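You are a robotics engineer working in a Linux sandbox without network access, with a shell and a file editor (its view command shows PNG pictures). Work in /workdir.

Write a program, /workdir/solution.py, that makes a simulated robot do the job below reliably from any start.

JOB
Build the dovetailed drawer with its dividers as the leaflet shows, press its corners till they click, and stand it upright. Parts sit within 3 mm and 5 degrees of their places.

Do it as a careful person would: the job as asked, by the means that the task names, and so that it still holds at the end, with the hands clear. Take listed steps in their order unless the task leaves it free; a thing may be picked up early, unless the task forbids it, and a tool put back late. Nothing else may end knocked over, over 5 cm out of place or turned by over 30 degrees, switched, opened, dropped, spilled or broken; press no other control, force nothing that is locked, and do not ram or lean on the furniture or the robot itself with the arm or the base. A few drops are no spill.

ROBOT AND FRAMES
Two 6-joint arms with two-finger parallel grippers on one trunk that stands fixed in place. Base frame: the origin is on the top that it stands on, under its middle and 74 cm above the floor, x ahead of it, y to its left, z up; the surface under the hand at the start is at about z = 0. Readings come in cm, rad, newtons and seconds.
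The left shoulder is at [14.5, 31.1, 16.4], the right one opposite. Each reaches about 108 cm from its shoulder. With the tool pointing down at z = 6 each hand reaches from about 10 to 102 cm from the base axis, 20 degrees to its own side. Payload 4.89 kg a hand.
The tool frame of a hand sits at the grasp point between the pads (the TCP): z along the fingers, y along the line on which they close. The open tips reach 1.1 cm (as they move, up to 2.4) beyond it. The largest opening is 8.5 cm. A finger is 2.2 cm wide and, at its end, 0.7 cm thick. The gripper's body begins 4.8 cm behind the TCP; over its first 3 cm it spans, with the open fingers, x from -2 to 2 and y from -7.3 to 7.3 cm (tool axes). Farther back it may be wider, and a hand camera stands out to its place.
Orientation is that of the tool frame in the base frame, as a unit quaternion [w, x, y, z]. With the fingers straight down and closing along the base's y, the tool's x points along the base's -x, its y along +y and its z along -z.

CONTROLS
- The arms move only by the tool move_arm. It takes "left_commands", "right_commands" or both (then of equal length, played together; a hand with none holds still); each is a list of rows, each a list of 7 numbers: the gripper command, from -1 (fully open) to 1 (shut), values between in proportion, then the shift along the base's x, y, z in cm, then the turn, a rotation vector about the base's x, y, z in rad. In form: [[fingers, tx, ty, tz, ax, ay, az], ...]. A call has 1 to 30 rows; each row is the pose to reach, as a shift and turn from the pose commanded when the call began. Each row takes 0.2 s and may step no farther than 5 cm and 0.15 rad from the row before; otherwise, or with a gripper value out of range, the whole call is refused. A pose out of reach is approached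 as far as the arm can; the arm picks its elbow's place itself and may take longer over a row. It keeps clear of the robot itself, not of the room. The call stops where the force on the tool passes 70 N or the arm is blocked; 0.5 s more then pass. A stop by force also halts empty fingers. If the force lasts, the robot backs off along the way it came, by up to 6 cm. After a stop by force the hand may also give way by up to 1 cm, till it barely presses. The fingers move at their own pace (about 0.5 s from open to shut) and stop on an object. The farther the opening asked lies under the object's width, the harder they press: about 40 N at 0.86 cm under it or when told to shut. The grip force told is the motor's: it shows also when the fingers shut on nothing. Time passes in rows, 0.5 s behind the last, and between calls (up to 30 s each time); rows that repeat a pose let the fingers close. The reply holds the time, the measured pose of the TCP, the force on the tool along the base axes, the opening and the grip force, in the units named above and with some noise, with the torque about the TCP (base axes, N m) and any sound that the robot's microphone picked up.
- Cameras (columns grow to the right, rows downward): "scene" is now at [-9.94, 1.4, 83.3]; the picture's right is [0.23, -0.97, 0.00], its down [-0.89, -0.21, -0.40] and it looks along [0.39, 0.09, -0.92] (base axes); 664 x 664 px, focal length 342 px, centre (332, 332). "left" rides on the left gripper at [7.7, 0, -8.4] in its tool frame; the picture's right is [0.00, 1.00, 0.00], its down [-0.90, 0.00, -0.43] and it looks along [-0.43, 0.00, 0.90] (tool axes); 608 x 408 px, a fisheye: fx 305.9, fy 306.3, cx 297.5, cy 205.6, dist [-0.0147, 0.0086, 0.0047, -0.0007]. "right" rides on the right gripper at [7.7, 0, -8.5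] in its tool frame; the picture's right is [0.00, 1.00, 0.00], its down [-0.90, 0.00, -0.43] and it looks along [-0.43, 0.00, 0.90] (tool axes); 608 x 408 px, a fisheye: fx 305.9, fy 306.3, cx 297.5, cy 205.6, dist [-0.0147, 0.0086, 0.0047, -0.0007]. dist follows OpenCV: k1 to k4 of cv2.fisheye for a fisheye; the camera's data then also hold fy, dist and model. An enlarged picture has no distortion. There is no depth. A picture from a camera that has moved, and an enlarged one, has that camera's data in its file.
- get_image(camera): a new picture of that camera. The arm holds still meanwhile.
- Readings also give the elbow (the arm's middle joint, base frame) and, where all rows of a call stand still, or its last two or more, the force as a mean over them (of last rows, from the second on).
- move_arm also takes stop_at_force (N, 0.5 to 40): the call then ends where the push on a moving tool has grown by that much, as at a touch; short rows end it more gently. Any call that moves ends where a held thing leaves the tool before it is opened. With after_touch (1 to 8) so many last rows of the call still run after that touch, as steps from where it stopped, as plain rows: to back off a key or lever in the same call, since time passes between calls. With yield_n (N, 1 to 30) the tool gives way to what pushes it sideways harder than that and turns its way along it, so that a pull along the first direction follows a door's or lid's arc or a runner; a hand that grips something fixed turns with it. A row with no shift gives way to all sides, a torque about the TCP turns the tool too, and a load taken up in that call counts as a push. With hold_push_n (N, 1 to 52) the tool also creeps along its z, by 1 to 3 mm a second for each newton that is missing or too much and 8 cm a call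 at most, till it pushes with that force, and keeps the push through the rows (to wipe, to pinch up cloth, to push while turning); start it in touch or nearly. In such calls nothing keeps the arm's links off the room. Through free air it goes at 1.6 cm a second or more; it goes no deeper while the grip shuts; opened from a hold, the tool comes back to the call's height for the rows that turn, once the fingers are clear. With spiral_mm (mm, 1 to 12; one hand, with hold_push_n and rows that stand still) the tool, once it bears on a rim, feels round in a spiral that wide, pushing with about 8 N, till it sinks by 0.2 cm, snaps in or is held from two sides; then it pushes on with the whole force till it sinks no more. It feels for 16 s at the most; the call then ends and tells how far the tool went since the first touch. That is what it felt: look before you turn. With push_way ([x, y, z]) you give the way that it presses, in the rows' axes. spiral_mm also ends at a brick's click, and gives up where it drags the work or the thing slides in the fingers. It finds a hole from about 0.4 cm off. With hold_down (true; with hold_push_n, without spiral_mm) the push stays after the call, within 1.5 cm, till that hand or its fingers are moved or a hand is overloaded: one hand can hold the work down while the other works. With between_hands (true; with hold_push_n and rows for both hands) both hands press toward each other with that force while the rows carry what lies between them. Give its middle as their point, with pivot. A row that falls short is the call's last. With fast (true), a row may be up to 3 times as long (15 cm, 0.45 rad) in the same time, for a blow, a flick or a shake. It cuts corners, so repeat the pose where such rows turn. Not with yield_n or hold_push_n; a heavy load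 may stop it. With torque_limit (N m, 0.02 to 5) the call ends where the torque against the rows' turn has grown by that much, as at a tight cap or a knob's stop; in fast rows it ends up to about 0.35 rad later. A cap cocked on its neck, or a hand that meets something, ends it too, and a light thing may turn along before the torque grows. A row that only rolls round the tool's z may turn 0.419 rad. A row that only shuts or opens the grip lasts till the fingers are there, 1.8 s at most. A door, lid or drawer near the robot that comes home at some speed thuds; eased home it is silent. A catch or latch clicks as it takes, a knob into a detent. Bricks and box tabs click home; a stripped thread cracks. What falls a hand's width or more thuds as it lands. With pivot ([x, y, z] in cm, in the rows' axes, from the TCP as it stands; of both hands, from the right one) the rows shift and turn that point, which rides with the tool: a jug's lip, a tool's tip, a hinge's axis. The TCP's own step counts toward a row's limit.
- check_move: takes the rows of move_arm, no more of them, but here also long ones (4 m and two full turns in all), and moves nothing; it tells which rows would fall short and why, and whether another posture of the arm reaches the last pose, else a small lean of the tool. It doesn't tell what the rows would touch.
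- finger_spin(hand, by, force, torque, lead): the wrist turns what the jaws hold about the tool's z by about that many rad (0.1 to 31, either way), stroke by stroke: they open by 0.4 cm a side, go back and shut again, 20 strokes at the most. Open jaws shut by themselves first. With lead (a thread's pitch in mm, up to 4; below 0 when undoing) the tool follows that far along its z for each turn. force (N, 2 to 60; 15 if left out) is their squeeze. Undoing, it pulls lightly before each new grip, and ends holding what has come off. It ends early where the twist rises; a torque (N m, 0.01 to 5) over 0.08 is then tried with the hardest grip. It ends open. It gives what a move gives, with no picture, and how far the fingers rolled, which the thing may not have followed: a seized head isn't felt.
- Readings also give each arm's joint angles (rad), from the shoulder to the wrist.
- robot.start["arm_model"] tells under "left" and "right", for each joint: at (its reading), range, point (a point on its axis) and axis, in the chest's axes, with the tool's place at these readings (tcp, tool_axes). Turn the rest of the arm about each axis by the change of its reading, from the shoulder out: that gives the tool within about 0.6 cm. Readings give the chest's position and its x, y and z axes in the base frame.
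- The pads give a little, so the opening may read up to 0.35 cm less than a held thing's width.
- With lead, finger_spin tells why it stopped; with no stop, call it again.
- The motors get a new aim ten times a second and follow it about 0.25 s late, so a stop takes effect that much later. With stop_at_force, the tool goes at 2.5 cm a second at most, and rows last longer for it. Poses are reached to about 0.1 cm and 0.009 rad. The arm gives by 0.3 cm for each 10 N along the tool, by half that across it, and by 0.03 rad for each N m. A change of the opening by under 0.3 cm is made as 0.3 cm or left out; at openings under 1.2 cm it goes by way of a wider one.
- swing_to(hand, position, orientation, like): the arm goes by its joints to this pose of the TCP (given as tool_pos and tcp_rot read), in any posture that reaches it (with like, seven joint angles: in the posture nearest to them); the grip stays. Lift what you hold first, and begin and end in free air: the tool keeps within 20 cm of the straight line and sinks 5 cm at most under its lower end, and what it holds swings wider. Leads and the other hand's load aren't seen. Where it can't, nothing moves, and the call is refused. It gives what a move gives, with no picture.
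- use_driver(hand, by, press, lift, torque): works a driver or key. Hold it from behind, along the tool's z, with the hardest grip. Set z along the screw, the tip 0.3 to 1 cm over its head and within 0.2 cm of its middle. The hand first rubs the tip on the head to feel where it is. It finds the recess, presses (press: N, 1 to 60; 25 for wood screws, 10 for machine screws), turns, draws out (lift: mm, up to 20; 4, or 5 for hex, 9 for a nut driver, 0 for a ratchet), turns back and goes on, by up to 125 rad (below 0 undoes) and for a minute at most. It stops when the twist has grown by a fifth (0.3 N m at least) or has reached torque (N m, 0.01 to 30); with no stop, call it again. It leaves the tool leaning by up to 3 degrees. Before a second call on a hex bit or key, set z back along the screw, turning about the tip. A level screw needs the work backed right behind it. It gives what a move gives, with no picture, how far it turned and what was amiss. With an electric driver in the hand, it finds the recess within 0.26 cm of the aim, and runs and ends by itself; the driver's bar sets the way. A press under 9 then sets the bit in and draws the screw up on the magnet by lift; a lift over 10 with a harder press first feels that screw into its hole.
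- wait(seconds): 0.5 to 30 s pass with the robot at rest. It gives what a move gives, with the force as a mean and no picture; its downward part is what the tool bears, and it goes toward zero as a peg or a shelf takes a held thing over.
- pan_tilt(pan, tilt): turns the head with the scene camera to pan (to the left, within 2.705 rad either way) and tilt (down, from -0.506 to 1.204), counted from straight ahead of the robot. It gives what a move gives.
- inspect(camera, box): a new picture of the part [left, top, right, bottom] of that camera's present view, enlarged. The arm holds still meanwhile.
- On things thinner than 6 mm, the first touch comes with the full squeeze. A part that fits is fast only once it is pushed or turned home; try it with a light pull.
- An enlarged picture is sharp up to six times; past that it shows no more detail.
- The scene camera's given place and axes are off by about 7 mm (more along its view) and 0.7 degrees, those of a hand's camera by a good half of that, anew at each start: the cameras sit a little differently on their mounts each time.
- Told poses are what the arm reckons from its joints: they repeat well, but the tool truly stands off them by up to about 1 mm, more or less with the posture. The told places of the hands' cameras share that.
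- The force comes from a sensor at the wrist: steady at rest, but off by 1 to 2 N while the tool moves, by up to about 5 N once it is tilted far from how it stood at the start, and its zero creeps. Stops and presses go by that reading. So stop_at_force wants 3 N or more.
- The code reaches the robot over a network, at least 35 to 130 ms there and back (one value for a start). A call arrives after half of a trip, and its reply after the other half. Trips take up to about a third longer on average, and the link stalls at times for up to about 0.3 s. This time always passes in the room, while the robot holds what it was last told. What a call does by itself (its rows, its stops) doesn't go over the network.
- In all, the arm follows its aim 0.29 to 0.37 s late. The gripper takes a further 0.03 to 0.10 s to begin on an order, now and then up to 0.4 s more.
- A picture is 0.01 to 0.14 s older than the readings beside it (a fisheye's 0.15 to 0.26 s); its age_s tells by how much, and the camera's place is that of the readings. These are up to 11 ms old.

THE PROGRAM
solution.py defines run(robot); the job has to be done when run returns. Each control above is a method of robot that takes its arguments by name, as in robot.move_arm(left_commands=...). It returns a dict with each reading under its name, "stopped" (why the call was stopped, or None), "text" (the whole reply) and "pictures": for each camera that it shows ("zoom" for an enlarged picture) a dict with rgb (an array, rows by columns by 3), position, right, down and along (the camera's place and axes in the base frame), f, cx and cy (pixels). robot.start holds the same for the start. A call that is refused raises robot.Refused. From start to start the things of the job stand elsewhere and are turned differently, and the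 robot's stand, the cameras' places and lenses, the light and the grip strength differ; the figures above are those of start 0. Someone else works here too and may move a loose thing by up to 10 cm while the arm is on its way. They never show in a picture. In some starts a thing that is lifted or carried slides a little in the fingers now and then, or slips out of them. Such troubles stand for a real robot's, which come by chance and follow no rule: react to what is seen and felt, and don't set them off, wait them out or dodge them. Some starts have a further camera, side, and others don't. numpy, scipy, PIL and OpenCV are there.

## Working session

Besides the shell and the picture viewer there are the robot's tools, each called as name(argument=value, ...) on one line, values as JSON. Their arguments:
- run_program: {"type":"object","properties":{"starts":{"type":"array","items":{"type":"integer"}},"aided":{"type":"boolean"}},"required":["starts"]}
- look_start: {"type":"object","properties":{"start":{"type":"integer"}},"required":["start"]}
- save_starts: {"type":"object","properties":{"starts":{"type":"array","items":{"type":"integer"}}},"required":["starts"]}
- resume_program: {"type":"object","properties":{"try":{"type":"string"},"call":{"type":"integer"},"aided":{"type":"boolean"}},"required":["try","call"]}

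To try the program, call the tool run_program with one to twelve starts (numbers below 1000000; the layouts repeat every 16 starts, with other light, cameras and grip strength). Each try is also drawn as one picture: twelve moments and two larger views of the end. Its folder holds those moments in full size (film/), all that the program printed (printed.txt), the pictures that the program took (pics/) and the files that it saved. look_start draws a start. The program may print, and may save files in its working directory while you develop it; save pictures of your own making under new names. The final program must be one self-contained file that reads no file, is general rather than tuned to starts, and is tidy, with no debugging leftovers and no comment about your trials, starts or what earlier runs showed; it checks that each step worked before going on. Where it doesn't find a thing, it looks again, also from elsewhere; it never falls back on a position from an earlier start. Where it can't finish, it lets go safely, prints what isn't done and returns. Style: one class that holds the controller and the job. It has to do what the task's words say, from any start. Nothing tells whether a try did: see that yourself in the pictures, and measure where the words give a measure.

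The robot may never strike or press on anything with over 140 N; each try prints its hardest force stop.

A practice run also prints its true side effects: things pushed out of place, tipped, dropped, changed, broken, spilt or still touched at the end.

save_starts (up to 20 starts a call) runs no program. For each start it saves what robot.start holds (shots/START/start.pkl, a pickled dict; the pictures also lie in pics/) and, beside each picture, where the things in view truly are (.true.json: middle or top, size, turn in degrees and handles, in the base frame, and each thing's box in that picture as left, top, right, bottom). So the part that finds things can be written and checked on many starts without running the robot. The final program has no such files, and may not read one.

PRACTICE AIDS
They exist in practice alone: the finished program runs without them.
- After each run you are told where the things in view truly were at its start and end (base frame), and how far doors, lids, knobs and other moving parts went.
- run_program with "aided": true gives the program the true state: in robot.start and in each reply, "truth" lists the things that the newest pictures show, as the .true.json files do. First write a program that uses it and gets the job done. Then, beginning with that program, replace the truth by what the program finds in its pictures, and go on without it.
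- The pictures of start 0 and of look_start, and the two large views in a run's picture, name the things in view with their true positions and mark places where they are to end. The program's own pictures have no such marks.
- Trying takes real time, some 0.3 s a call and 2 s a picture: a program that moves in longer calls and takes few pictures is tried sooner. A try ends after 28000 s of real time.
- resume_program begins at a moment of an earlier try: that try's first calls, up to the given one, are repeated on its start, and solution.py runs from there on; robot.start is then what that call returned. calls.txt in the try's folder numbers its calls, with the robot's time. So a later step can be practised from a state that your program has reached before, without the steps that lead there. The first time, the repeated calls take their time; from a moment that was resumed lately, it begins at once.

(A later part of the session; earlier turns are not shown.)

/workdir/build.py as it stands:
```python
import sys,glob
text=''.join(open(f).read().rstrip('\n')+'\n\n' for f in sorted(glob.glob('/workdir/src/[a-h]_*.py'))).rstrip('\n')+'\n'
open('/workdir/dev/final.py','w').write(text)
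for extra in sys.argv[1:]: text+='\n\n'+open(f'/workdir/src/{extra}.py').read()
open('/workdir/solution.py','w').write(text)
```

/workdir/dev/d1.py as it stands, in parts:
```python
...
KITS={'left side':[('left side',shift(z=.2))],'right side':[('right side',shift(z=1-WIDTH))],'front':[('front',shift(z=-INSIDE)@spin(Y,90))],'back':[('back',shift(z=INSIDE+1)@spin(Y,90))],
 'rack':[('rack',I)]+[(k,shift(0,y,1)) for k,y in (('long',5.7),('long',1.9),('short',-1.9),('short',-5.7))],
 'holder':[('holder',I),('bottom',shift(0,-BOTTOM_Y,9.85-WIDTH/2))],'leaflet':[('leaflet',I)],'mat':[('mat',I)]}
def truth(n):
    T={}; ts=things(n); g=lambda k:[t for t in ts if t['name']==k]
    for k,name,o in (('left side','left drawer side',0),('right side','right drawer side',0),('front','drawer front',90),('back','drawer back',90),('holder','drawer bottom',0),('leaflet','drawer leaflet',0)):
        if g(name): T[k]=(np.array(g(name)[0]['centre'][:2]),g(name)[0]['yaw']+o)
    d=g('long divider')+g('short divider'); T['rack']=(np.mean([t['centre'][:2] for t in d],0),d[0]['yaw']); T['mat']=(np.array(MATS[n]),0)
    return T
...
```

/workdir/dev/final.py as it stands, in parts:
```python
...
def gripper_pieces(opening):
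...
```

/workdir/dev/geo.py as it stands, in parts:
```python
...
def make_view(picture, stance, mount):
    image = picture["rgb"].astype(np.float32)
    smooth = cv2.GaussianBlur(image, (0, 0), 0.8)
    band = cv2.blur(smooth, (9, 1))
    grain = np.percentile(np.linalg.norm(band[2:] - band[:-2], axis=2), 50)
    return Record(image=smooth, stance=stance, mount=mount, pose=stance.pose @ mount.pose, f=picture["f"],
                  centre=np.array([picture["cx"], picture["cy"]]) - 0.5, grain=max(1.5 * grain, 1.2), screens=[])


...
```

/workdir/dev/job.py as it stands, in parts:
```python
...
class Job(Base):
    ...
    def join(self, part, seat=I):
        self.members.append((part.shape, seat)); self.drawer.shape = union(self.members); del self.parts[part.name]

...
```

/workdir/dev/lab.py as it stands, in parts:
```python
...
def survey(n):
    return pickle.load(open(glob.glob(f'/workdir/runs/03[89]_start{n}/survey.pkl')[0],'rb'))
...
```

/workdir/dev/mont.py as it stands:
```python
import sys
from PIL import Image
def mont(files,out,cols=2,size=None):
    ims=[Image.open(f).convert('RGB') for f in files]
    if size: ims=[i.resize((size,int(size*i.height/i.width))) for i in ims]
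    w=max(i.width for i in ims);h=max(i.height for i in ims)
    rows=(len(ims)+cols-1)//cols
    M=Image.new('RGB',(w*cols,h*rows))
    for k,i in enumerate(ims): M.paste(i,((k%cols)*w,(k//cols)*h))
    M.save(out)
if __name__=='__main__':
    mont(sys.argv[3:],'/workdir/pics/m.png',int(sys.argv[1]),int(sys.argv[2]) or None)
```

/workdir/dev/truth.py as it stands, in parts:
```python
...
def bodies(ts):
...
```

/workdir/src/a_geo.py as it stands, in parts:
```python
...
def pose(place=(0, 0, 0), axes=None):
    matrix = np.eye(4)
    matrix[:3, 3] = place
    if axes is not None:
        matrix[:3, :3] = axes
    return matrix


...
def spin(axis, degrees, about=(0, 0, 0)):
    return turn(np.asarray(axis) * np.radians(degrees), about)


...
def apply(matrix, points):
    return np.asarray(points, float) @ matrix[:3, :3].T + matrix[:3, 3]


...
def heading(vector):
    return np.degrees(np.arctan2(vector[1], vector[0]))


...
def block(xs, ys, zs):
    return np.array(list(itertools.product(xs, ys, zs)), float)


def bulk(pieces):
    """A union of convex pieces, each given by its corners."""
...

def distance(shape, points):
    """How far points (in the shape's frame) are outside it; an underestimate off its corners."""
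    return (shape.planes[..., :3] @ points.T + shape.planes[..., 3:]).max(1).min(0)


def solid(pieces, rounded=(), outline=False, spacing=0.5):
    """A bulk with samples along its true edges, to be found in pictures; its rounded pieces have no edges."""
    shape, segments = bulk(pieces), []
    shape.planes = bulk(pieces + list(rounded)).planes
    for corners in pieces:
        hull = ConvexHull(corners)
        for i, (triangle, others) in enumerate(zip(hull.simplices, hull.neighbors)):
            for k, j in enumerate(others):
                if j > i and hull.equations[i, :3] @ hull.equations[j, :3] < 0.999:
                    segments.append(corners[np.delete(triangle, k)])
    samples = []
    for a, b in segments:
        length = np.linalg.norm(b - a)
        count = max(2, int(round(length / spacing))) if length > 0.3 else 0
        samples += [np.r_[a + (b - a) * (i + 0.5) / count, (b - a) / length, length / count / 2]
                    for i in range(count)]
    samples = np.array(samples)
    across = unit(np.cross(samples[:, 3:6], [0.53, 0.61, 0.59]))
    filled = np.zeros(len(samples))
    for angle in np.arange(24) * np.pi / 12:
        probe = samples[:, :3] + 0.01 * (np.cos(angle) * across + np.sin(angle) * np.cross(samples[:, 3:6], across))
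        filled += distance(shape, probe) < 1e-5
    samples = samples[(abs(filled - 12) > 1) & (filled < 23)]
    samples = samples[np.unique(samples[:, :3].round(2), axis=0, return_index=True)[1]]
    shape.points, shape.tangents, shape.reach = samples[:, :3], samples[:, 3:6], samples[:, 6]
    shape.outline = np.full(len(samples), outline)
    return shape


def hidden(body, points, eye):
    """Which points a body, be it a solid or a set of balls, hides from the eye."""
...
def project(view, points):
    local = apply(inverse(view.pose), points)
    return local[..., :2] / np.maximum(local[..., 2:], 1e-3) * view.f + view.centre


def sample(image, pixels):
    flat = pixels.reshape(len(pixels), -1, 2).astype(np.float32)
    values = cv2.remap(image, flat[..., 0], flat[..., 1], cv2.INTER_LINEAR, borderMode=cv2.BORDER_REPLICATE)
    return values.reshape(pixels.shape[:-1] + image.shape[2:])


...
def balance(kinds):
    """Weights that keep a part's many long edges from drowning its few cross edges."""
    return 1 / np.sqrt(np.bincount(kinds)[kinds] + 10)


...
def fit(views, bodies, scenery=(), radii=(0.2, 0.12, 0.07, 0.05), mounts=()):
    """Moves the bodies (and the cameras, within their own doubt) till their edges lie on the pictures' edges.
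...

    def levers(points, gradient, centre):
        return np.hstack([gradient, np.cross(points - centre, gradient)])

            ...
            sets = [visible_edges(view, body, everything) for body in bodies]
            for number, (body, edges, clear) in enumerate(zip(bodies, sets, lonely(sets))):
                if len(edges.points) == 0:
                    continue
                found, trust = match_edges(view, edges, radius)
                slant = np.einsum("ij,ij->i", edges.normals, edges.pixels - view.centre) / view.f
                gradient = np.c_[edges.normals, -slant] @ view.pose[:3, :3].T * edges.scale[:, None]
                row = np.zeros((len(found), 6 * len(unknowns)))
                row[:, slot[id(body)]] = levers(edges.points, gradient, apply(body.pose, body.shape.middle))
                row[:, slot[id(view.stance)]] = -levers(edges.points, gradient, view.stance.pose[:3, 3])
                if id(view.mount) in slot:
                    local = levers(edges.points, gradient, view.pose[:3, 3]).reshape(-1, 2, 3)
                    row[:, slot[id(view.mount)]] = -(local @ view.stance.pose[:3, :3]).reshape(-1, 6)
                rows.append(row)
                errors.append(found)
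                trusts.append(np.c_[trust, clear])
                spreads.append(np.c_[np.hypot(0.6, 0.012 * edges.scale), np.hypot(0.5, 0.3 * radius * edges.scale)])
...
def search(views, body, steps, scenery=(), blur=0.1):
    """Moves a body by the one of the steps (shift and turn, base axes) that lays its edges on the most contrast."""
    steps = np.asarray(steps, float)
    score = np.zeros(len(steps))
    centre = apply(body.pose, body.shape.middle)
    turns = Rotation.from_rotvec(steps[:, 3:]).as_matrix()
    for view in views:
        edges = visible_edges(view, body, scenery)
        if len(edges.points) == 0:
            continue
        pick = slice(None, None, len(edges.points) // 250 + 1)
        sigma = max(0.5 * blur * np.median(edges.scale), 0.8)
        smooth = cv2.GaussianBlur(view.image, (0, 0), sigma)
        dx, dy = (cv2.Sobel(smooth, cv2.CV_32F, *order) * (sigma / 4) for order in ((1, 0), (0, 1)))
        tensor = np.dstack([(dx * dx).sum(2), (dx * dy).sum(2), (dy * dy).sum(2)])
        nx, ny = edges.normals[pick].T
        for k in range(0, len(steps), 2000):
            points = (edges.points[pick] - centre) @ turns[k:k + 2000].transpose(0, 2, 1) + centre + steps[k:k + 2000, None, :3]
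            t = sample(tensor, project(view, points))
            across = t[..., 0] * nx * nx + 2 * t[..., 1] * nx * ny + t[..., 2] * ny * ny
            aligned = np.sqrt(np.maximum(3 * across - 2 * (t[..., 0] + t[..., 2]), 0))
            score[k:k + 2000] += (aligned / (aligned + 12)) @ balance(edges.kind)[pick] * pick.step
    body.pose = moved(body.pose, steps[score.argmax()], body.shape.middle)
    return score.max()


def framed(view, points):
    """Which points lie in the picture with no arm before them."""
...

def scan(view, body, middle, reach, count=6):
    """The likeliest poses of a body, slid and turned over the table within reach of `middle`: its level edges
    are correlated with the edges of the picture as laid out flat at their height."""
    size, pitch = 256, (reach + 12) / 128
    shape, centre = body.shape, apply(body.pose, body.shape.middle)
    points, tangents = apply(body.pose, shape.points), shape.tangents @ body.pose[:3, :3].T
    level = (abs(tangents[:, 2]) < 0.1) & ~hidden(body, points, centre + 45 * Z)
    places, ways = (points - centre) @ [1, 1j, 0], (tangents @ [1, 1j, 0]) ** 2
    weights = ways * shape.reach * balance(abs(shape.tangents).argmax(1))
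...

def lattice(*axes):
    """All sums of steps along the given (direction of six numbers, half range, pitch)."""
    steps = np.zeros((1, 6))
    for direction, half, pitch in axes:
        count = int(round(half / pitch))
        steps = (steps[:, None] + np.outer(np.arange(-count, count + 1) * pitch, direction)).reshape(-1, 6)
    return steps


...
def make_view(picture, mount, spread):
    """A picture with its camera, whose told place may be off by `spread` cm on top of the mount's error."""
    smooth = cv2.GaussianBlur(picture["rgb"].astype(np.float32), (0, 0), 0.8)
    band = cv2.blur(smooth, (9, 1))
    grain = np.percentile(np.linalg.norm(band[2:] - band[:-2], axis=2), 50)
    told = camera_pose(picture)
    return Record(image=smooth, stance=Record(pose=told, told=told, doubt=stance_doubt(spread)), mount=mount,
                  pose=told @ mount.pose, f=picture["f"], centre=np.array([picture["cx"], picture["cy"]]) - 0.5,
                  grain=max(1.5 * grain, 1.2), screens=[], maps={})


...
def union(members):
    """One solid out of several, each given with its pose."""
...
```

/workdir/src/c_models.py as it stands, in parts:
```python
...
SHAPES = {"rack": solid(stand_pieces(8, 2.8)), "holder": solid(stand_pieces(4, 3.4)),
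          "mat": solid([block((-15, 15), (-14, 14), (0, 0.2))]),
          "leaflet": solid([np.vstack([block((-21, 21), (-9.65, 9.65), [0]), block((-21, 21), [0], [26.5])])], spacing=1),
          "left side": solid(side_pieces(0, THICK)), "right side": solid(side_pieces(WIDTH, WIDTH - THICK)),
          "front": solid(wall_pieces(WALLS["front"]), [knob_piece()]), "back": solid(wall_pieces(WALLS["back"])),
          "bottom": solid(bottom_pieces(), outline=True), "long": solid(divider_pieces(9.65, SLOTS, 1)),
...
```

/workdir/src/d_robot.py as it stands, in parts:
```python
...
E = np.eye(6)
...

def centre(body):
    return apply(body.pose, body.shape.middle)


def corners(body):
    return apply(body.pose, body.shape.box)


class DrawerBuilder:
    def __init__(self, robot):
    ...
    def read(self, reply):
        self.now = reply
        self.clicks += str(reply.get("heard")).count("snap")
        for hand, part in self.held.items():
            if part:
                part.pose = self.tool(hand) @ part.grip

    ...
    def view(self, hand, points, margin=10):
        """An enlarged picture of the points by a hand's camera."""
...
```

View /workdir/pics/m.png

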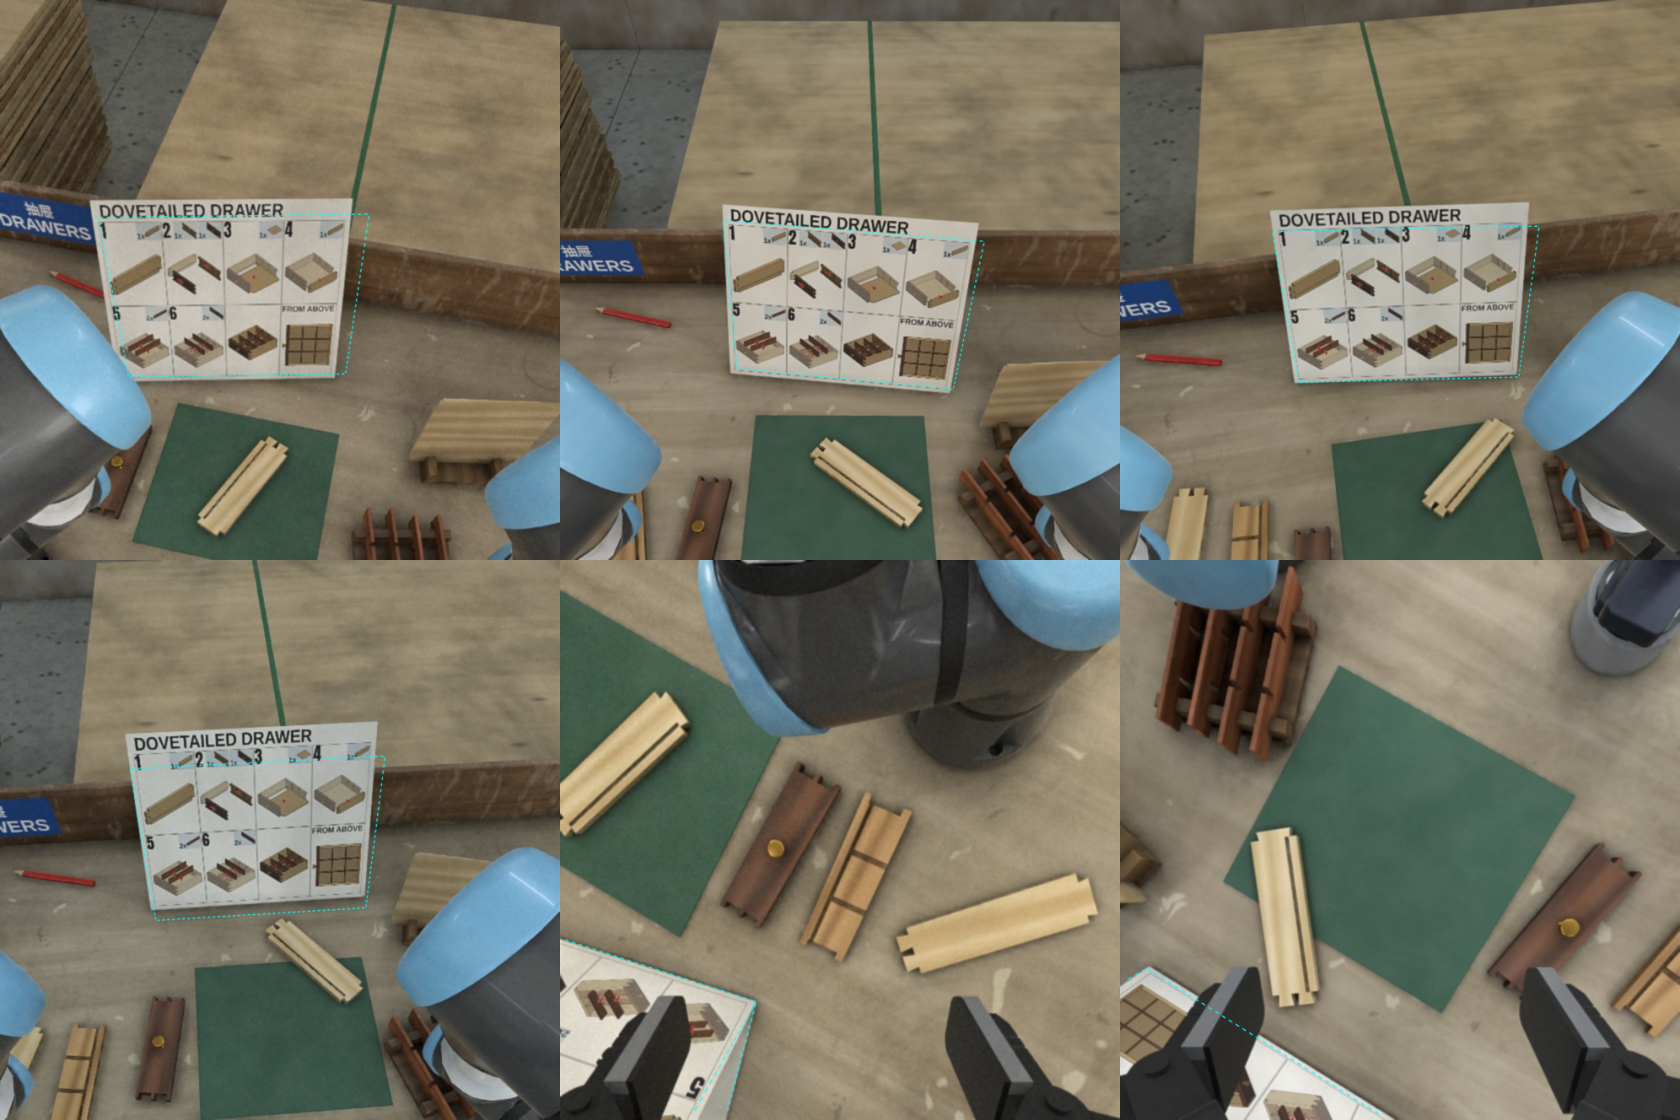

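```bash
cd /workdir/runs; for r in 0{15..37}_start0; do echo "$r $(wc -l < $r/solution.py) $(grep -c snap $r/printed.txt) $(grep -c ' press ' $r/printed.txt)"; done 2>/dev/null | column -c 160; for r in $(grep -l snap */printed.txt); do echo $r; done | tr '\n' ' '
```

```text
013_start0/printed.txt 017_start0/printed.txt 019_start0/printed.txt 027_start0/printed.txt 028_start0/printed.txt bash: column: command not found
```

```bash
cd /workdir/runs; grep -hE " (down|press|sink) " 017_start0/printed.txt 019_start0/printed.txt | cut -c1-170; echo; cat 028_start0/solution.py | tail -32; grep -hE " (down|press|sink|touch|corner) " 028_start0/printed.txt | cut -c1-190
```

```text
 164.4 l down p[41.61, 15.95, 8.64] e[0.05, -0.01, 0.38] F[-2.4, -0.9, 0.6] T[0.17, -0.35, 0.07] w5.59 stopped in row 15 (left hand): the force 
 165.9 l press p[41.61, 15.97, 8.62] e[0.0, 0.02, 0.18] F[-2.2, 0.2, 5.5] T[0.15, -0.46, 0.02] w5.59  
 167.4 l press p[41.59, 15.97, 8.6] e[-0.02, 0.02, 0.36] F[-2.9, 0.3, 10.7] T[0.18, -0.49, 0.04] w5.59  
 168.9 l press p[41.63, 16.0, 8.51] e[0.02, 0.05, 0.47] F[-1.2, -0.3, 12.4] T[0.25, -0.56, 0.1] w5.59  {'heard': 'snap'}
 153.5 l down p[38.55, 11.54, 9.66] e[-0.02, -0.02, 0.39] F[-2.6, -1.3, -0.1] T[0.22, -0.44, 0.11] w5.59 stopped in row 15 (left hand): the force 
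 154.9 l press p[38.54, 11.55, 9.64] e[-0.01, 0.01, 0.18] F[-2.6, -1.1, 4.7] T[0.24, -0.44, 0.13] w5.59  
 156.4 l press p[38.52, 11.55, 9.62] e[-0.03, 0.01, 0.36] F[-3.2, -0.9, 9.9] T[0.25, -0.54, 0.13] w5.59  
 157.9 l press p[38.5, 11.56, 9.61] e[-0.05, 0.02, 0.55] F[-3.3, -0.8, 11.9] T[0.24, -0.6, 0.11] w5.59  
 159.4 l press p[38.58, 11.56, 9.52] e[0.03, 0.02, 0.66] F[-3.9, -2.0, 14.8] T[0.35, -0.65, 0.08] w5.59  {'heard': 'snap'}
 200.3 l down p[18.69, 11.61, 9.56] e[0.07, -0.02, 0.38] F[-2.5, -0.6, 0.1] T[0.15, -0.45, 0.03] w5.59 stopped in row 14 (left hand): the force 
 201.8 l press p[18.64, 11.64, 9.53] e[-0.05, 0.03, 0.17] F[-3.2, -0.7, 6.4] T[0.2, -0.46, 0.08] w5.59  
 203.3 l press p[18.61, 11.62, 9.5] e[-0.08, 0.01, 0.34] F[-3.3, -0.7, 9.1] T[0.28, -0.5, 0.14] w5.59  
 204.8 l press p[18.65, 11.62, 9.41] e[-0.04, 0.01, 0.45] F[-1.7, 1.0, 13.0] T[0.24, -0.46, 0.09] w5.59  {'heard': 'snap'}

import sys
sys.path.insert(0,'/workdir/dev')
from job import *
def run(robot):
    s=Job(robot); load(s,'g'); d=s.drawer; p=s.parts['right side']; h='left'; s.join(p)
    s.park('right')
    s.fingers(h,0)
    for x in (8.2,-8.2):
        opts=[d.pose@pinch((x,2.8,WIDTH),yaw,0,0) for yaw in (0,180,90,-90)]
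        r=[s.room(h,t,s.obstacles(h,d),0) for t in opts]; print(r)
        t=opts[int(np.argmax(np.minimum(r,3)))]
        s.travel(h,shift(z=4)@t)
        s.move(h,shift(z=.6)@t,pace=1)
        s.move(h,shift(z=-.6)@t,pace=.15,stop_at_force=5)
        print('tip',apply(inverse(d.pose)@s.tool(h),(0,0,tip_reach(0))))
        for k in range(8):
            s.move(h,shift(z=-.3)@s.aim[h],pace=.15,rest=2,tag='press')
            if s.now[h+'_force'][2]>45: break
        s.move(h,shift(z=4)@t,pace=.5)
    s.park(h)
    s.mat=np.array([30.5,11.7])
    save(s,'h')
    h='right'
    tips={(w,a):[round(s.room(h,t,s.obstacles(h,d),3),1) for t in s.tipping(d.pose,w,a,np.r_[s.mat,0])] for w in (1,-1) for a in (30,45,60)}
    print(tips)
 376.2 l press p[38.89, 11.38, 21.63] e[0.06, -0.02, 0.2] F[-0.6, 1.0, 7.2] T[-0.05, 0.12, 0.0] w0.0  
 377.7 l press p[38.91, 11.38, 21.61] e[0.08, -0.02, 0.48] F[-2.5, 1.0, 15.4] T[-0.03, 0.16, 0.01] w0.0  
 379.2 l press p[38.9, 11.36, 21.58] e[0.07, -0.04, 0.75] F[-4.5, 1.5, 22.8] T[0.0, 0.14, 0.02] w0.0  {'heard': 'snap'}
 380.7 l press p[38.92, 11.38, 21.58] e[0.09, -0.02, 1.05] F[-4.1, 0.7, 27.5] T[-0.03, 0.18, 0.02] w0.0  
 382.2 l press p[38.94, 11.38, 21.58] e[0.11, -0.02, 1.35] F[-5.0, 0.9, 34.8] T[-0.04, 0.25, 0.01] w0.0  
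 383.7 l press p[38.93, 11.37, 21.57] e[0.1, -0.03, 1.64] F[-3.5, 1.7, 41.6] T[0.02, 0.27, 0.0] w0.0  
 385.1 l press p[38.95, 11.34, 21.57] e[0.12, -0.06, 1.94] F[-4.6, 2.2, 48.8] T[0.09, 0.32, -0.01] w0.0  
 395.8 l press p[22.41, 11.61, 21.6] e[0.01, -0.02, 0.28] F[-1.1, 1.3, 7.6] T[-0.01, 0.08, -0.01] w0.0  
 397.3 l press p[22.42, 11.59, 21.6] e[0.02, -0.04, 0.58] F[-2.6, 2.3, 15.6] T[0.03, 0.14, 0.0] w0.0  
 398.8 l press p[22.43, 11.59, 21.6] e[0.03, -0.04, 0.88] F[-3.0, 2.2, 23.8] T[0.06, 0.21, 0.01] w0.0  
 400.3 l press p[22.44, 11.58, 21.59] e[0.04, -0.05, 1.17] F[-4.8, 3.2, 31.0] T[0.05, 0.21, 0.01] w0.0  
 401.8 l press p[22.45, 11.58, 21.59] e[0.05, -0.05, 1.47] F[-5.8, 3.2, 38.9] T[0.11, 0.29, 0.02] w0.0  
 403.2 l press p[22.48, 11.55, 21.6] e[0.08, -0.08, 1.78] F[-7.2, 3.9, 46.6] T[0.16, 0.31, 0.01] w0.0  
```

```bash
cd /workdir/runs; for r in 025 033 037; do echo "== $r"; tail -34 ${r}_start0/solution.py; done;  grep -hE " (sink|press|wiggle) |height" 037_start0/printed.txt | cut -c1-150 | head -30
```

```text
== 025
import sys
sys.path.insert(0,'/workdir/dev')
from job import *
def run(robot):
    s=Job(robot); load(s,'e'); d=s.drawer; p=s.parts['right side']; h='left'
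    s.park('right')
    def grasp(p,off,lean,flip): return pinch([*(centre(p)+off*p.pose[:3,0])[:2],.12],heading(p.pose[:3,0])+flip,lean,5.6)
    opts=[]
    for k in itertools.product((0,-3,3),(0,-15,15,-30,30,-45,45),(0,180)):
        g=grasp(p,*k); pl=d.pose@inverse(p.pose)@g
        r=[s.room(h,t,s.obstacles(h,p,d),7) for t in (g,shift(z=8)@g,pl,shift(z=5)@pl)]
        opts.append((min(r+[2.5])-.01*abs(k[1])-.05*abs(k[0]),k,np.round(r,1)))
    opts.sort(key=lambda o:-o[0])
    for o in opts[:5]: print(o)
    k=opts[0][1]
    s.take(h,p,lambda p:grasp(p,*k),7)
    s.travel(h,shift(z=4)@d.pose@inverse(p.grip))
    s.move(h,shift(z=2.5)@d.pose@inverse(p.grip),pace=1,rest=3)
    spots=apply(d.pose,[(-10,2.8,19.5),(10,2.8,19.5)])
    s.vantage('right',spots,d.pose[:3,0],[d.pose@inverse(p.grip)])
    boxes=[(k,block((w*8,w*11),(0,5.6),(17,21))) for k in HANDS for w in (-1,1)]
    s.look(h,p,boxes,'hover')
    s.move(h,shift(z=1.3)@d.pose@inverse(p.grip),pace=.3,rest=4)
    s.look(h,p,boxes,'hover')
    save(s,'f')
    s.move(h,shift(z=-1.5)@s.aim[h],pace=.1,stop_at_force=5,tag='down')
    print('height',difference(d.pose,p.pose))
    s.press(h,20)
    print('height',difference(d.pose,p.pose))
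    s.look(h,p,boxes,'pressed')
    s.release(h,7.5)
    save(s,'g')
== 033
import sys
sys.path.insert(0,'/workdir/dev')
from job import *
def run(robot):
    s=Job(robot); load(s,'h'); d=s.drawer; h='right'
    s.fingers(h,3.5)
    grasp=tool_pose((INSIDE+.5,HEIGHT-1.9,WIDTH/2),-90,45)@shift(z=-tip_reach(1))
    s.travel(h,d.pose@grasp@shift(z=-7))
    s.refit(h,d,'standing')
    s.move(h,d.pose@grasp@shift(z=-4),pace=1); s.move(h,d.pose@grasp,pace=.5,stop_at_force=6)
    s.fingers(h,0); s.wait(h)
    grip=inverse(s.tool(h))@d.pose
    def see(n):
        d.pose=s.tool(h)@grip; v=s.view(h,corners(d),20); d.told=d.pose; d.doubt=[.2]*3+[.04]*3
        fit([v],[d],radii=(.5,.35,.2,.12,.07)); s.show([v],[d],n); print('sag',difference(grip,inverse(s.tool(h))@d.pose,(9.8,4.5,9.45)), difference(s.tool(h)@grip,d.pose)[3:])
    start=s.aim[h]
    s.move(h,shift(z=1.5)@start,pace=.3); s.wait(h); see('lifted')
    s.move(h,shift(x=-2,y=4,z=1.5)@start,pace=.5); see('carried')
    s.move(h,shift(x=-2,y=4)@start,pace=.2,stop_at_force=8); s.wait(h); see('down')
    standing=shift(x=-2,y=4)@start@grip
    for k in range(1,7):
        path=[shift(z=.1)@standing@spin(X,a)@inverse(grip) for a in np.linspace(15*k-15,15*k,5)[1:]]
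        if s.play(h,path,tag='tip',stop_at_force=12): break
    see('tipped')
    s.release(h,3.5,6)
    flat=d.pose
    s.fingers(h,8.5)
    s.travel(h,tool_pose(centre(d)+(4,0,22),0))
    s.refit(h,d,'flat')
    print(difference(flat,d.pose,d.shape.middle))
    save(s,'i')
== 037
import sys
sys.path.insert(0,'/workdir/dev')
from job import *
def run(robot):
    s=Job(robot); load(s,'j'); d=s.drawer; h='right'; s.aim[h]=s.tool(h)
    seats={'long 2':shift(0,1.385,DADOS[1])@spin(X,-90),'short 1':shift(SLOTS[0],1.385,WIDTH/2)@spin(X,-90)@spin(Z,90),'short 2':shift(SLOTS[1],1.385,WIDTH/2)@spin(X,-90)@spin(Z,90)}
    for name in seats:
        p=s.parts[name]; half=p.shape.box[:,0].max()
        def grasp(p,off,lean,flip): return p.pose@pinch((off,0,2.1),flip,lean,.6)
        opts=[]
        for k in itertools.product((0,),(0,-15,15,-30,30),(0,180)):
          for twist in (0,180):
            seat=seats[name]@spin(Z,twist)
            g=grasp(p,*k); pl=d.pose@seat@inverse(p.pose)@g
            r=[s.room(h,t,s.things(*s.parts.values()),2.4) for t in (g,shift(z=8)@g,pl,shift(z=5)@pl)]
            opts.append((min(r+[1])-.01*abs(k[1])-.05*abs(k[0])-.01*np.linalg.norm(difference(g,pl)[3:]),k,twist,np.round(r,1)))
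        opts.sort(key=lambda o:-o[0]); print(opts[0])
        k=opts[0][1]; seat=seats[name]@spin(Z,opts[0][2])
        s.park('left')
        s.take(h,p,lambda p:grasp(p,*k),2.4)
        s.travel(h,shift(z=7.5)@d.pose@seat@inverse(p.grip))
        keys=np.array([(-half,0,0),(half,0,0)])
        w=s.vantage('left',apply(d.pose@seat,keys)+4.5*Z,np.array([[0,.8,.6],[0,-.8,.6]])@(d.pose@seat)[:3,:3].T,[d.pose@seat@inverse(p.grip)])
        s.align(h,p,keys,4.6,seat,w)
        s.sink(h,p,seat)
        s.press(h,8)
        s.look(h,p,apply(d.pose@seat,keys)+4*Z,'pressed',seat,w)
        s.release(h,2.4); s.join(p,seat)
    s.park('left'); s.park('right')
    save(s,'k')
 592.1 r sink p[28.93, 0.48, 10.2] e[-0.01, 0.07, 4.08] F[0.0, 0.0, 0.9] T[-0.06, -0.05, -0.02] w0.61 stopped in row 7 (right hand): the force 
height 4.086705810597997
 595.4 r wiggle p[28.92, 0.48, 10.12] e[-0.01, 0.0, 0.04] F[-0.1, -0.5, 0.1] T[-0.1, -0.03, 0.0] w0.61  
 600.9 r sink p[28.93, 0.44, 6.02] e[0.0, -0.04, 0.25] F[0.4, 0.5, 0.9] T[-0.05, -0.02, 0.01] w0.61 stopped in row 23 (right hand): the forc 
height -0.09333286861430956
 602.4 r press p[28.94, 0.45, 6.01] e[0.01, 0.01, 0.19] F[-0.8, -0.7, 6.1] T[-0.05, -0.02, 0.01] w0.61  
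 603.9 r press p[28.94, 0.45, 6.01] e[0.01, 0.01, 0.39] F[-1.8, -2.0, 11.4] T[-0.08, 0.03, 0.0] w0.61  
 683.3 r sink p[25.81, 3.29, 6.87] e[0.0, 0.04, 0.01] F[-0.1, 0.4, 0.6] T[-0.1, -0.01, 0.01] w0.61  
 684.4 r sink p[25.82, 3.29, 6.87] e[0.01, 0.04, 0.25] F[0.2, 0.4, 0.9] T[-0.1, 0.02, 0.02] w0.61 stopped in row 1 (right hand): the force 
height -0.07530508230266264
 685.9 r press p[25.82, 3.3, 6.86] e[0.0, 0.01, 0.19] F[-0.5, -0.5, 5.9] T[-0.16, 0.06, 0.02] w0.61  
 687.4 r press p[25.84, 3.3, 6.85] e[0.02, 0.01, 0.38] F[-1.4, -2.7, 11.5] T[-0.04, 0.08, -0.01] w0.61  
 751.7 r sink p[32.17, 3.24, 10.22] e[-0.01, -0.08, 4.16] F[-0.1, 0.4, 0.4] T[-0.09, -0.02, 0.02] w0.61 stopped in row 7 (right hand): the force 
height 4.128579776787095
 755.0 r wiggle p[32.12, 3.33, 10.13] e[-0.05, 0.09, 0.03] F[0.2, 0.5, -0.1] T[-0.07, 0.03, 0.03] w0.61  
 760.5 r sink p[32.2, 3.35, 6.07] e[0.03, 0.11, 0.31] F[-0.1, 0.5, 0.2] T[-0.05, -0.03, 0.0] w0.61 stopped in row 23 (right hand): the forc 
height -0.020936445938844805
 762.0 r press p[32.22, 3.29, 6.09] e[0.02, -0.06, 0.22] F[-0.1, -1.2, 4.4] T[0.21, 0.06, 0.03] w0.61  
 763.5 r press p[32.23, 3.31, 6.06] e[0.03, -0.04, 0.39] F[-0.8, -1.5, 7.3] T[0.15, 0.07, 0.04] w0.61  
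 765.0 r press p[32.22, 3.31, 6.06] e[0.02, -0.04, 0.59] F[0.1, -2.0, 12.5] T[0.09, 0.02, 0.04] w0.61  
```

```bash
cd /workdir/runs; for r in 020 021 022 023 024 026 027; do echo "== $r: $(grep -h 'vantage' ${r}_start0/solution.py)"; done; grep -n "def vantage" -A22 ../dev/base.py | grep -nE "def|range|ideal|far" ; tail -22 024_start0/solution.py; ls 024_start0 023_start0 | tr '\n' ' '; grep -h "fit \|vantage\|shares" 024_start0/printed.txt 023_start0/printed.txt| cut -c1-160
```

```text
== 020: 
== 021: 
== 022:     s.vantage('left',spots,d.pose[:3,1],[d.pose@inverse(b.grip)])
== 023: 
== 024: 
== 026:     s.vantage('right',spots,d.pose[:3,0],[d.pose@inverse(p.grip)])
== 027:     w=s.vantage('right',apply(d.pose,keys)+Z,np.array([[0,.94,.34],[0,-.94,.34]])@d.pose[:3,:3].T,[d.pose@inverse(p.grip)])
1:137:    def vantage(self, hand, spots, ideals, sweep):
2:138-        """Takes the hand to where its camera sees the spots from near one of the ideal directions,
10:146-        for azimuth, elevation, far in itertools.product(range(0, 360, 15), (10, 20, 32, 45, 58, 70), (19, 23, 28, 34)):
12:148-            angle = np.arccos(np.clip(max(ideals @ -axes[:3, 2]), -1, 1))
14:150-                options.append((angle + far / 50, pose(middle - far * axes[:3, 2]) @ axes))
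        vs=[s.view('left',p+block(*[(-1.5,1.5)]*3),10) for p in spots]+[s.view('left',np.vstack([spots+5*Z,spots-5*Z]),30)]
        for v in vs: v.stance=vs[0].stance; v.stance.doubt=[.07]*3+[.002]*3
        own=s.view(h,np.vstack([corners(d),corners(b)]),10); own.stance.doubt=[.03]*3+[.001]*3
        T=s.tool(h); x,y,z=T[:3,:3].T; lever=np.cross(y,centre(b)-T[:3,3]); p0=b.pose
        search(vs,b,lattice((np.r_[x,0,0,0],1.2,.15),(np.r_[z,0,0,0],1.2,.15),(np.r_[lever,y],.16,.016)),[d],blur=.15)
        b.told=b.pose; b.doubt=[.3,.1,.3,.008,.04,.008]; s.doubt(d,.3,.02,.003,.02)
        fit(vs+[own],[b,d]); s.show(vs+[own],[b,d],name)
        rel=inverse(d.pose)@b.pose
        print(apply(rel,[(-9.4,BOTTOM_Y,1),(9.4,BOTTOM_Y,1)]).ravel(),difference(I,rel)[3:])
        b.grip=inverse(s.tool(h))@b.pose
    look('a')
    s.move(h,shift(z=17.9)@d.pose@inverse(b.grip),pace=.3,rest=4)
    look('b')
    s.move(h,shift(z=17.3)@d.pose@inverse(b.grip),pace=.3,rest=4)
    for z in (16,14,10,5,1,-.3):
        if s.move(h,shift(z=z)@d.pose@inverse(b.grip),pace=.2 if z>13 or z<0 else .5,stop_at_force=5,tag=str(z)): break
    print('height',difference(d.pose,b.pose))
    s.press(h,12)
    print('height',difference(d.pose,b.pose))
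    s.release(h,3,6)
    s.join(b)
    save(s,'e')
023_start0: calls.txt film film.png pics printed.txt solution.py  024_start0: calls.txt film film.png o25_a.png o26_b.png pics printed.txt solution.py    fit 25 a bottom [30.45   9.981 28.684] [ 0.   -0.01  0.07] share 0.88 154 [0.037 0.031 0.053 0.002 0.002 0.001]
   fit 25 a left side [30.399 11.548  9.737] [ 0.05  0.03 -0.28] share 0.76 1344 [0.042 0.04  0.019 0.001 0.001 0.001]
   fit 26 b bottom [30.561  9.896 27.81 ] [ 0.18 -0.12 -0.34] share 0.85 163 [0.037 0.031 0.025 0.001 0.001 0.001]
   fit 26 b left side [30.425 11.533  9.744] [-0.03  0.   -0.23] share 0.76 1316 [0.041 0.039 0.019 0.001 0.001 0.001]
```

```bash
cd /workdir; python3 dev/mont.py 1 1400 runs/024_start0/o26_b.png
```

```text
(no output)
```

View /workdir/pics/m.png

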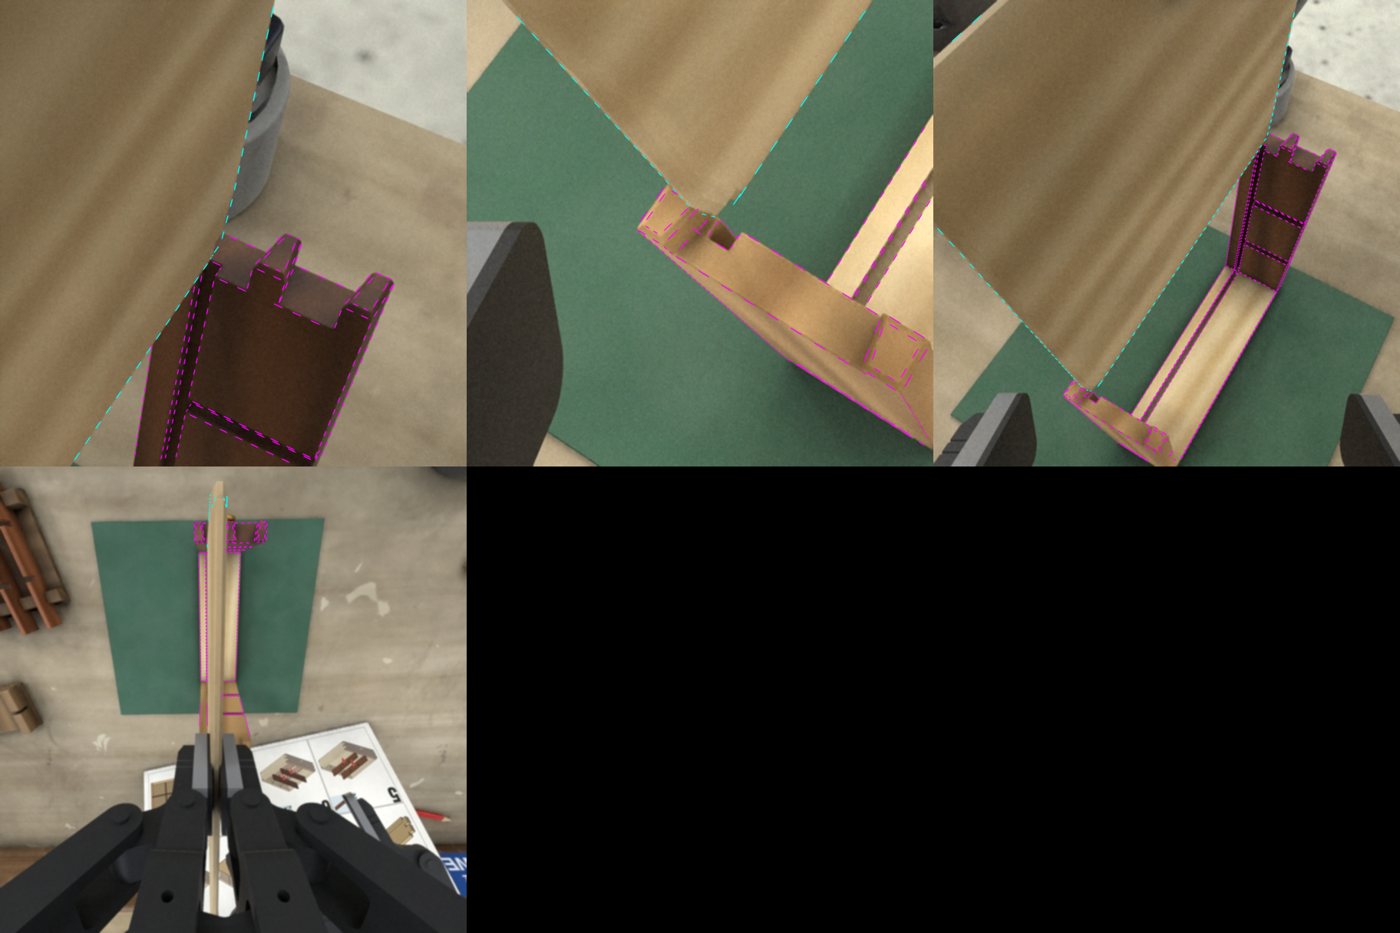

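```bash
cd /workdir; python3 - <<'E'
p='src/a_geo.py'; s=open(p).read()
s=s.replace('''    for angle in np.arange(24) * np.pi / 12:''','''    for angle in (np.arange(72) + 0.3) * np.pi / 36:''')
s=s.replace("samples = samples[(abs(filled - 12) > 1) & (filled < 23)]","samples = samples[(abs(filled - 36) > 1) & (filled < 68)]")
old=s[s.index("def scan("):s.index("def lattice(")]
new='''def scan(view, body, known, count=5):
    """The likeliest poses of a body, slid and turned over the table: its level edges are correlated with those
    of the picture as laid out flat at their height, where it does not show known bodies."""
    size, pitch = 256, 0.28
    shape, middle = body.shape, centre(body)
    points, tangents = apply(body.pose, shape.points), shape.tangents @ body.pose[:3, :3].T
    level = (abs(tangents[:, 2]) < 0.1) & ~hidden(body, points, middle + 45 * Z)
    places = (points - middle) @ [1, 1j, 0]
    weights = (tangents @ [1, 1j, 0]) ** 2 * shape.reach * balance(abs(shape.tangents).argmax(1))
    unknown = np.ones(view.image.shape[:2], np.float32)
    for other in known:
        outline = project(view, apply(other.pose, other.shape.points))
        cv2.fillConvexPoly(unknown, cv2.convexHull(outline.clip(-3000, 3000).astype(np.int32)), 0)
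    unknown = cv2.erode(unknown, np.ones((9, 9)), borderValue=0)
    eye, sight = view.pose[:3, 3], view.pose[:3, 2]
    xs, ys = (eye + sight * (middle[2] - eye[2]) / sight[2])[:2, None] + (np.arange(size) - size // 2) * pitch
    layers = []
    for height in np.unique(points[level, 2].round()):
        layer = level & (points[:, 2].round() == height)
        pixels = project(view, np.stack(np.meshgrid(xs, ys, points[layer, 2].mean(), indexing="ij"), -1)[:, :, 0])
        plan = cv2.GaussianBlur(sample(view.image, pixels), (0, 0), 0.8)
        field = -((cv2.Sobel(plan, cv2.CV_32F, 0, 1) + 1j * cv2.Sobel(plan, cv2.CV_32F, 1, 0)) ** 2).sum(2)
        field *= sample(unknown, pixels) / (abs(field) + 30 * np.sqrt(abs(field)) + 1)
        layers.append((layer, fft.fft2(field.astype(np.complex64))))
    peaks = []
    for yaw in range(0, 360, 3):
        twist, product = np.exp(1j * np.radians(yaw)), 0
        for layer, spectrum in layers:
            cells, template = places[layer] * twist / pitch, np.zeros((size, size), np.complex64)
            np.add.at(template, (cells.real.round().astype(int), cells.imag.round().astype(int)), weights[layer] * twist ** 2)
            product = product + spectrum * fft.fft2(template).conj()
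        score = fft.ifft2(product).real
        i, j = np.unravel_index(score.argmax(), score.shape)
        peaks.append((score[i, j], np.array([xs[i], ys[j], middle[2]]), yaw))
    chosen = []
    for _, place, yaw in sorted(peaks, key=lambda peak: -peak[0]):
        if all(np.linalg.norm(place - other) > 2.5 or np.cos(np.radians(yaw - angle)) < 0.9 for other, angle in chosen):
            chosen.append((place, yaw))
    return [pose(place - middle) @ spin(Z, yaw, middle) @ body.pose for place, yaw in chosen[:count]]


'''
s=s.replace(old,new)
s=s.replace('''def distance(shape, points):''','''def centre(body):
    return apply(body.pose, body.shape.middle)


def corners(body):
    return apply(body.pose, body.shape.box)


def distance(shape, points):''')
s=s.replace('''    centre = apply(body.pose, body.shape.middle)
    turns =''','''    middle = centre(body)
    turns =''').replace("points = (edges.points[pick] - centre) @ turns[k:k + 2000].transpose(0, 2, 1) + centre +","points = (edges.points[pick] - middle) @ turns[k:k + 2000].transpose(0, 2, 1) + middle +")
s=s.replace('''    def levers(points, gradient, centre):
        return np.hstack([gradient, np.cross(points - centre, gradient)])''','''    def levers(points, gradient, pivot):
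        return np.hstack([gradient, np.cross(points - pivot, gradient)])''').replace("levers(edges.points, gradient, apply(body.pose, body.shape.middle))","levers(edges.points, gradient, centre(body))")
s=s.replace(", screens=[], maps={})",", screens=[])")
open(p,'w').write(s)
p='src/d_robot.py'; s=open(p).read()
s=s.replace('''def centre(body):
    return apply(body.pose, body.shape.middle)


def corners(body):
    return apply(body.pose, body.shape.box)


''','')
open(p,'w').write(s)
p='src/c_models.py'; s=open(p).read()
s=s.replace("block((-15, 15), (-14, 14), (0, 0.2))","block((-14, 14), (-15, 15), (0, 0.2))").replace("block((-21, 21), [0], [26.5])","block((-21, 21), [3.75], [26.5])")
open(p,'w').write(s)
E
python3 build.py; cd dev; cat > d4.py <<'E'
from d1 import *
def locate(k,views,known,T):
    shape=union([(SHAPES[a],q) for a,q in KITS[k]]); res=[]
    for v in views:
        for P in scan(v,Record(shape=shape,pose=I),known):
            b=Record(shape=shape,pose=P,doubt=[1,1,.4,.008,.008,.05])
            if k=='leaflet':
                search([v],b,lattice((E[0],2,.4),(E[1],4,.4),(E[5],.06,.03)),blur=.5)
            fit([v],[b],known,radii=(.5,.3,.2,.15))
            cov=framed(v,apply(b.pose,b.shape.points)).mean()
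            e=np.linalg.norm(centre(b)[:2]-T[k][0]) if k in T else -1; a=(heading(b.pose[:3,0])-T.get(k,(0,0))[1]+180)%360-180
            res.append((b.share*cov,b,e,a))
    l=sorted(res,key=lambda r:-r[0]); sym=k in('holder','mat')
    ok=lambda r:r[2]<3 and (abs(r[3])<8 or sym and abs(r[3])>172)
    good=[r for r in l if ok(r)]; flip=[r for r in l if r[2]<3 and not ok(r)]; bad=[r for r in l if r[2]>=3]
    f=lambda q:'%.2f'%q[0][0] if q else ' -  '
    return l[0][1],'%s %s/%s/%s e%.1f'%(k[:5],f(good),f(flip),f(bad),l[0][2])
for n in map(int,sys.argv[1:]):
    s=survey(n); T=truth(n); t0=time.time(); views=[]
    for c,p,tools in s[1:]:
        v=make_view(p,Record(pose=I),.01)
        if c!='scene': v.screens=[Record(shape=bulk(gripper_pieces(8.5)),pose=t) for t in tools.values()]
        views.append(v)
    known=[]; out=[]
    for k in ('mat','leaflet','left side','back','rack','right side','front','holder'):
        b,t=locate(k,views[:1] if k=='leaflet' else views[3:4] if k=='mat' else views[1:],known,T); out.append(t)
        if k!='mat': known.append(b)
    print(n,'%.0fs'%(time.time()-t0),' | '.join(out),flush=True)
E
(python3 d4.py 0 1 2 3 4 5 6 7 > /tmp/a.txt & python3 d4.py 8 9 10 11 12 13 14 15 > /tmp/b.txt; wait); cat /tmp/a.txt /tmp/b.txt
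```

```text
0 21s mat 0.93/0.68/ -   e2.1 | leafl  -  / -  /0.21 e32.6 | left  0.98/0.55/0.44 e0.1 | back  -  / -  /0.37 e67.4 | rack 0.70/0.57/0.16 e0.4 | right 0.98/0.73/0.42 e0.3 | front  -  / -  /0.27 e27.5 | holde 0.46/ -  /0.21 e1.9
1 21s mat 0.96/0.71/ -   e0.7 | leafl  -  / -  /0.18 e27.9 | left  0.97/0.53/0.55 e0.5 | back  -  / -  /0.51 e5.6 | rack 0.56/0.48/0.35 e0.6 | right 0.99/0.73/0.62 e0.5 | front 0.75/0.74/0.25 e0.6 | holde  -  / -  /0.25 e53.5
2 20s mat 0.49/0.65/ -   e2.6 | leafl  -  / -  /0.19 e25.2 | left  0.83/0.42/0.69 e0.8 | back 0.97/0.64/0.38 e0.8 | rack 0.73/0.60/0.41 e0.1 | right 0.99/0.78/0.36 e0.7 | front  -  / -  /0.38 e54.9 | holde 0.49/ -  /0.20 e0.3
3 24s mat 0.49/0.73/ -   e2.9 | leafl  -  /0.55/0.51 e1.7 | left  0.99/0.53/0.68 e0.5 | back 0.98/0.65/0.26 e0.4 | rack 0.61/0.54/0.16 e0.3 | right 0.99/0.72/0.44 e0.4 | front 0.80/0.80/0.29 e0.5 | holde 0.50/ -  /0.27 e0.5
4 21s mat 0.97/0.72/ -   e0.6 | leafl  -  / -  /0.18 e33.7 | left  1.00/0.50/0.47 e0.4 | back 0.98/0.54/0.38 e0.4 | rack 0.69/0.56/0.16 e0.1 | right 0.99/0.72/0.50 e0.3 | front 0.78/0.78/0.40 e0.4 | holde  -  / -  /0.30 e55.0
5 23s mat 0.97/0.71/ -   e1.2 | leafl  -  / -  /0.35 e20.6 | left  0.96/0.33/0.65 e0.0 | back 0.95/0.57/0.35 e0.1 | rack 0.68/0.56/0.17 e0.6 | right 0.70/0.56/0.68 e0.0 | front 0.85/0.84/0.27 e0.1 | holde 0.62/ -  /0.20 e0.6
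6 19s mat 0.96/0.47/0.38 e0.3 | leafl  -  / -  /0.21 e23.5 | left  1.00/0.57/0.71 e0.1 | back 0.97/0.65/0.43 e0.1 | rack 0.59/0.44/0.26 e0.2 | right 0.66/0.46/0.50 e0.3 | front 0.76/0.75/0.39 e0.2 | holde  -  / -  /0.28 e49.2
7 21s mat 0.83/0.63/0.13 e0.4 | leafl  -  / -  /0.27 e21.8 | left  0.99/0.18/0.69 e0.3 | back 0.95/0.64/0.39 e0.3 | rack 0.51/0.31/0.32 e0.1 | right 0.99/0.73/0.40 e0.3 | front 0.69/0.68/0.27 e0.2 | holde 0.60/ -  /0.27 e0.4
8 24s mat 0.49/0.72/ -   e1.1 | leafl  -  /0.49/0.22 e0.6 | left  0.97/0.42/0.62 e0.6 | back 0.97/0.48/0.36 e0.5 | rack 0.56/0.48/0.13 e0.4 | right 0.92/0.53/0.78 e0.5 | front 0.88/0.88/0.21 e0.5 | holde 0.34/ -  /0.25 e0.7
9 18s mat 0.50/0.72/0.09 e2.6 | leafl  -  / -  /0.25 e25.2 | left   -  / -  /0.67 e30.3 | back  -  / -  /0.33 e61.5 | rack 0.66/0.54/0.24 e0.9 | right 0.97/0.79/1.00 e41.7 | front  -  / -  /0.62 e19.9 | holde 0.60/ -  /0.47 e0.8
10 20s mat 0.47/0.69/0.69 e1.7 | leafl  -  / -  /0.30 e22.4 | left   -  /0.44/0.68 e40.7 | back  -  / -  /0.37 e65.6 | rack 0.71/0.58/0.18 e0.2 | right 0.99/0.74/0.99 e56.4 | front  -  / -  /0.61 e28.4 | holde  -  / -  /0.19 e33.0
11 22s mat 0.94/0.46/0.21 e1.6 | leafl  -  / -  /0.31 e19.8 | left   -  / -  /0.57 e31.8 | back  -  / -  /0.32 e62.3 | rack 0.70/0.57/0.39 e0.7 | right 0.99/0.72/0.99 e46.2 | front 0.68/0.71/0.61 e0.5 | holde 0.64/ -  /0.27 e0.6
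12 23s mat 0.90/0.49/0.16 e1.8 | leafl  -  / -  /0.19 e38.9 | left   -  /0.40/0.62 e56.9 | back 0.96/0.63/0.45 e0.3 | rack 0.50/ -  /0.32 e0.3 | right  -  / -  /0.96 e56.6 | front 0.84/0.85/0.37 e0.4 | holde 0.56/ -  /0.26 e0.2
13 21s mat 0.86/0.43/0.23 e0.3 | leafl 0.89/0.43/0.55 e0.9 | left  0.83/0.32/0.62 e0.5 | back 0.94/0.59/0.26 e0.4 | rack 0.60/0.48/0.27 e0.4 | right 0.96/0.77/0.38 e0.4 | front 0.68/0.67/0.31 e0.4 | holde 0.55/ -  /0.25 e0.4
14 20s mat 0.90/ -  /0.47 e2.4 | leafl  -  /0.19/ -   e-1.0 | left   -  / -  /0.66 e38.3 | back  -  / -  /0.20 e67.0 | rack  -  / -  /0.42 e3.7 | right 0.98/0.72/0.39 e0.3 | front 0.71/0.72/0.21 e0.4 | holde  -  /0.04/0.39 e4.7
15 23s mat 0.50/0.72/0.73 e3.2 | leafl  -  / -  /0.44 e19.0 | left  0.91/0.48/0.66 e0.4 | back 0.98/0.61/0.42 e0.6 | rack 0.67/0.60/0.16 e0.3 | right 0.95/0.74/0.58 e0.7 | front 0.82/0.82/0.35 e0.5 | holde 0.20/ -  /0.30 e25.0
```

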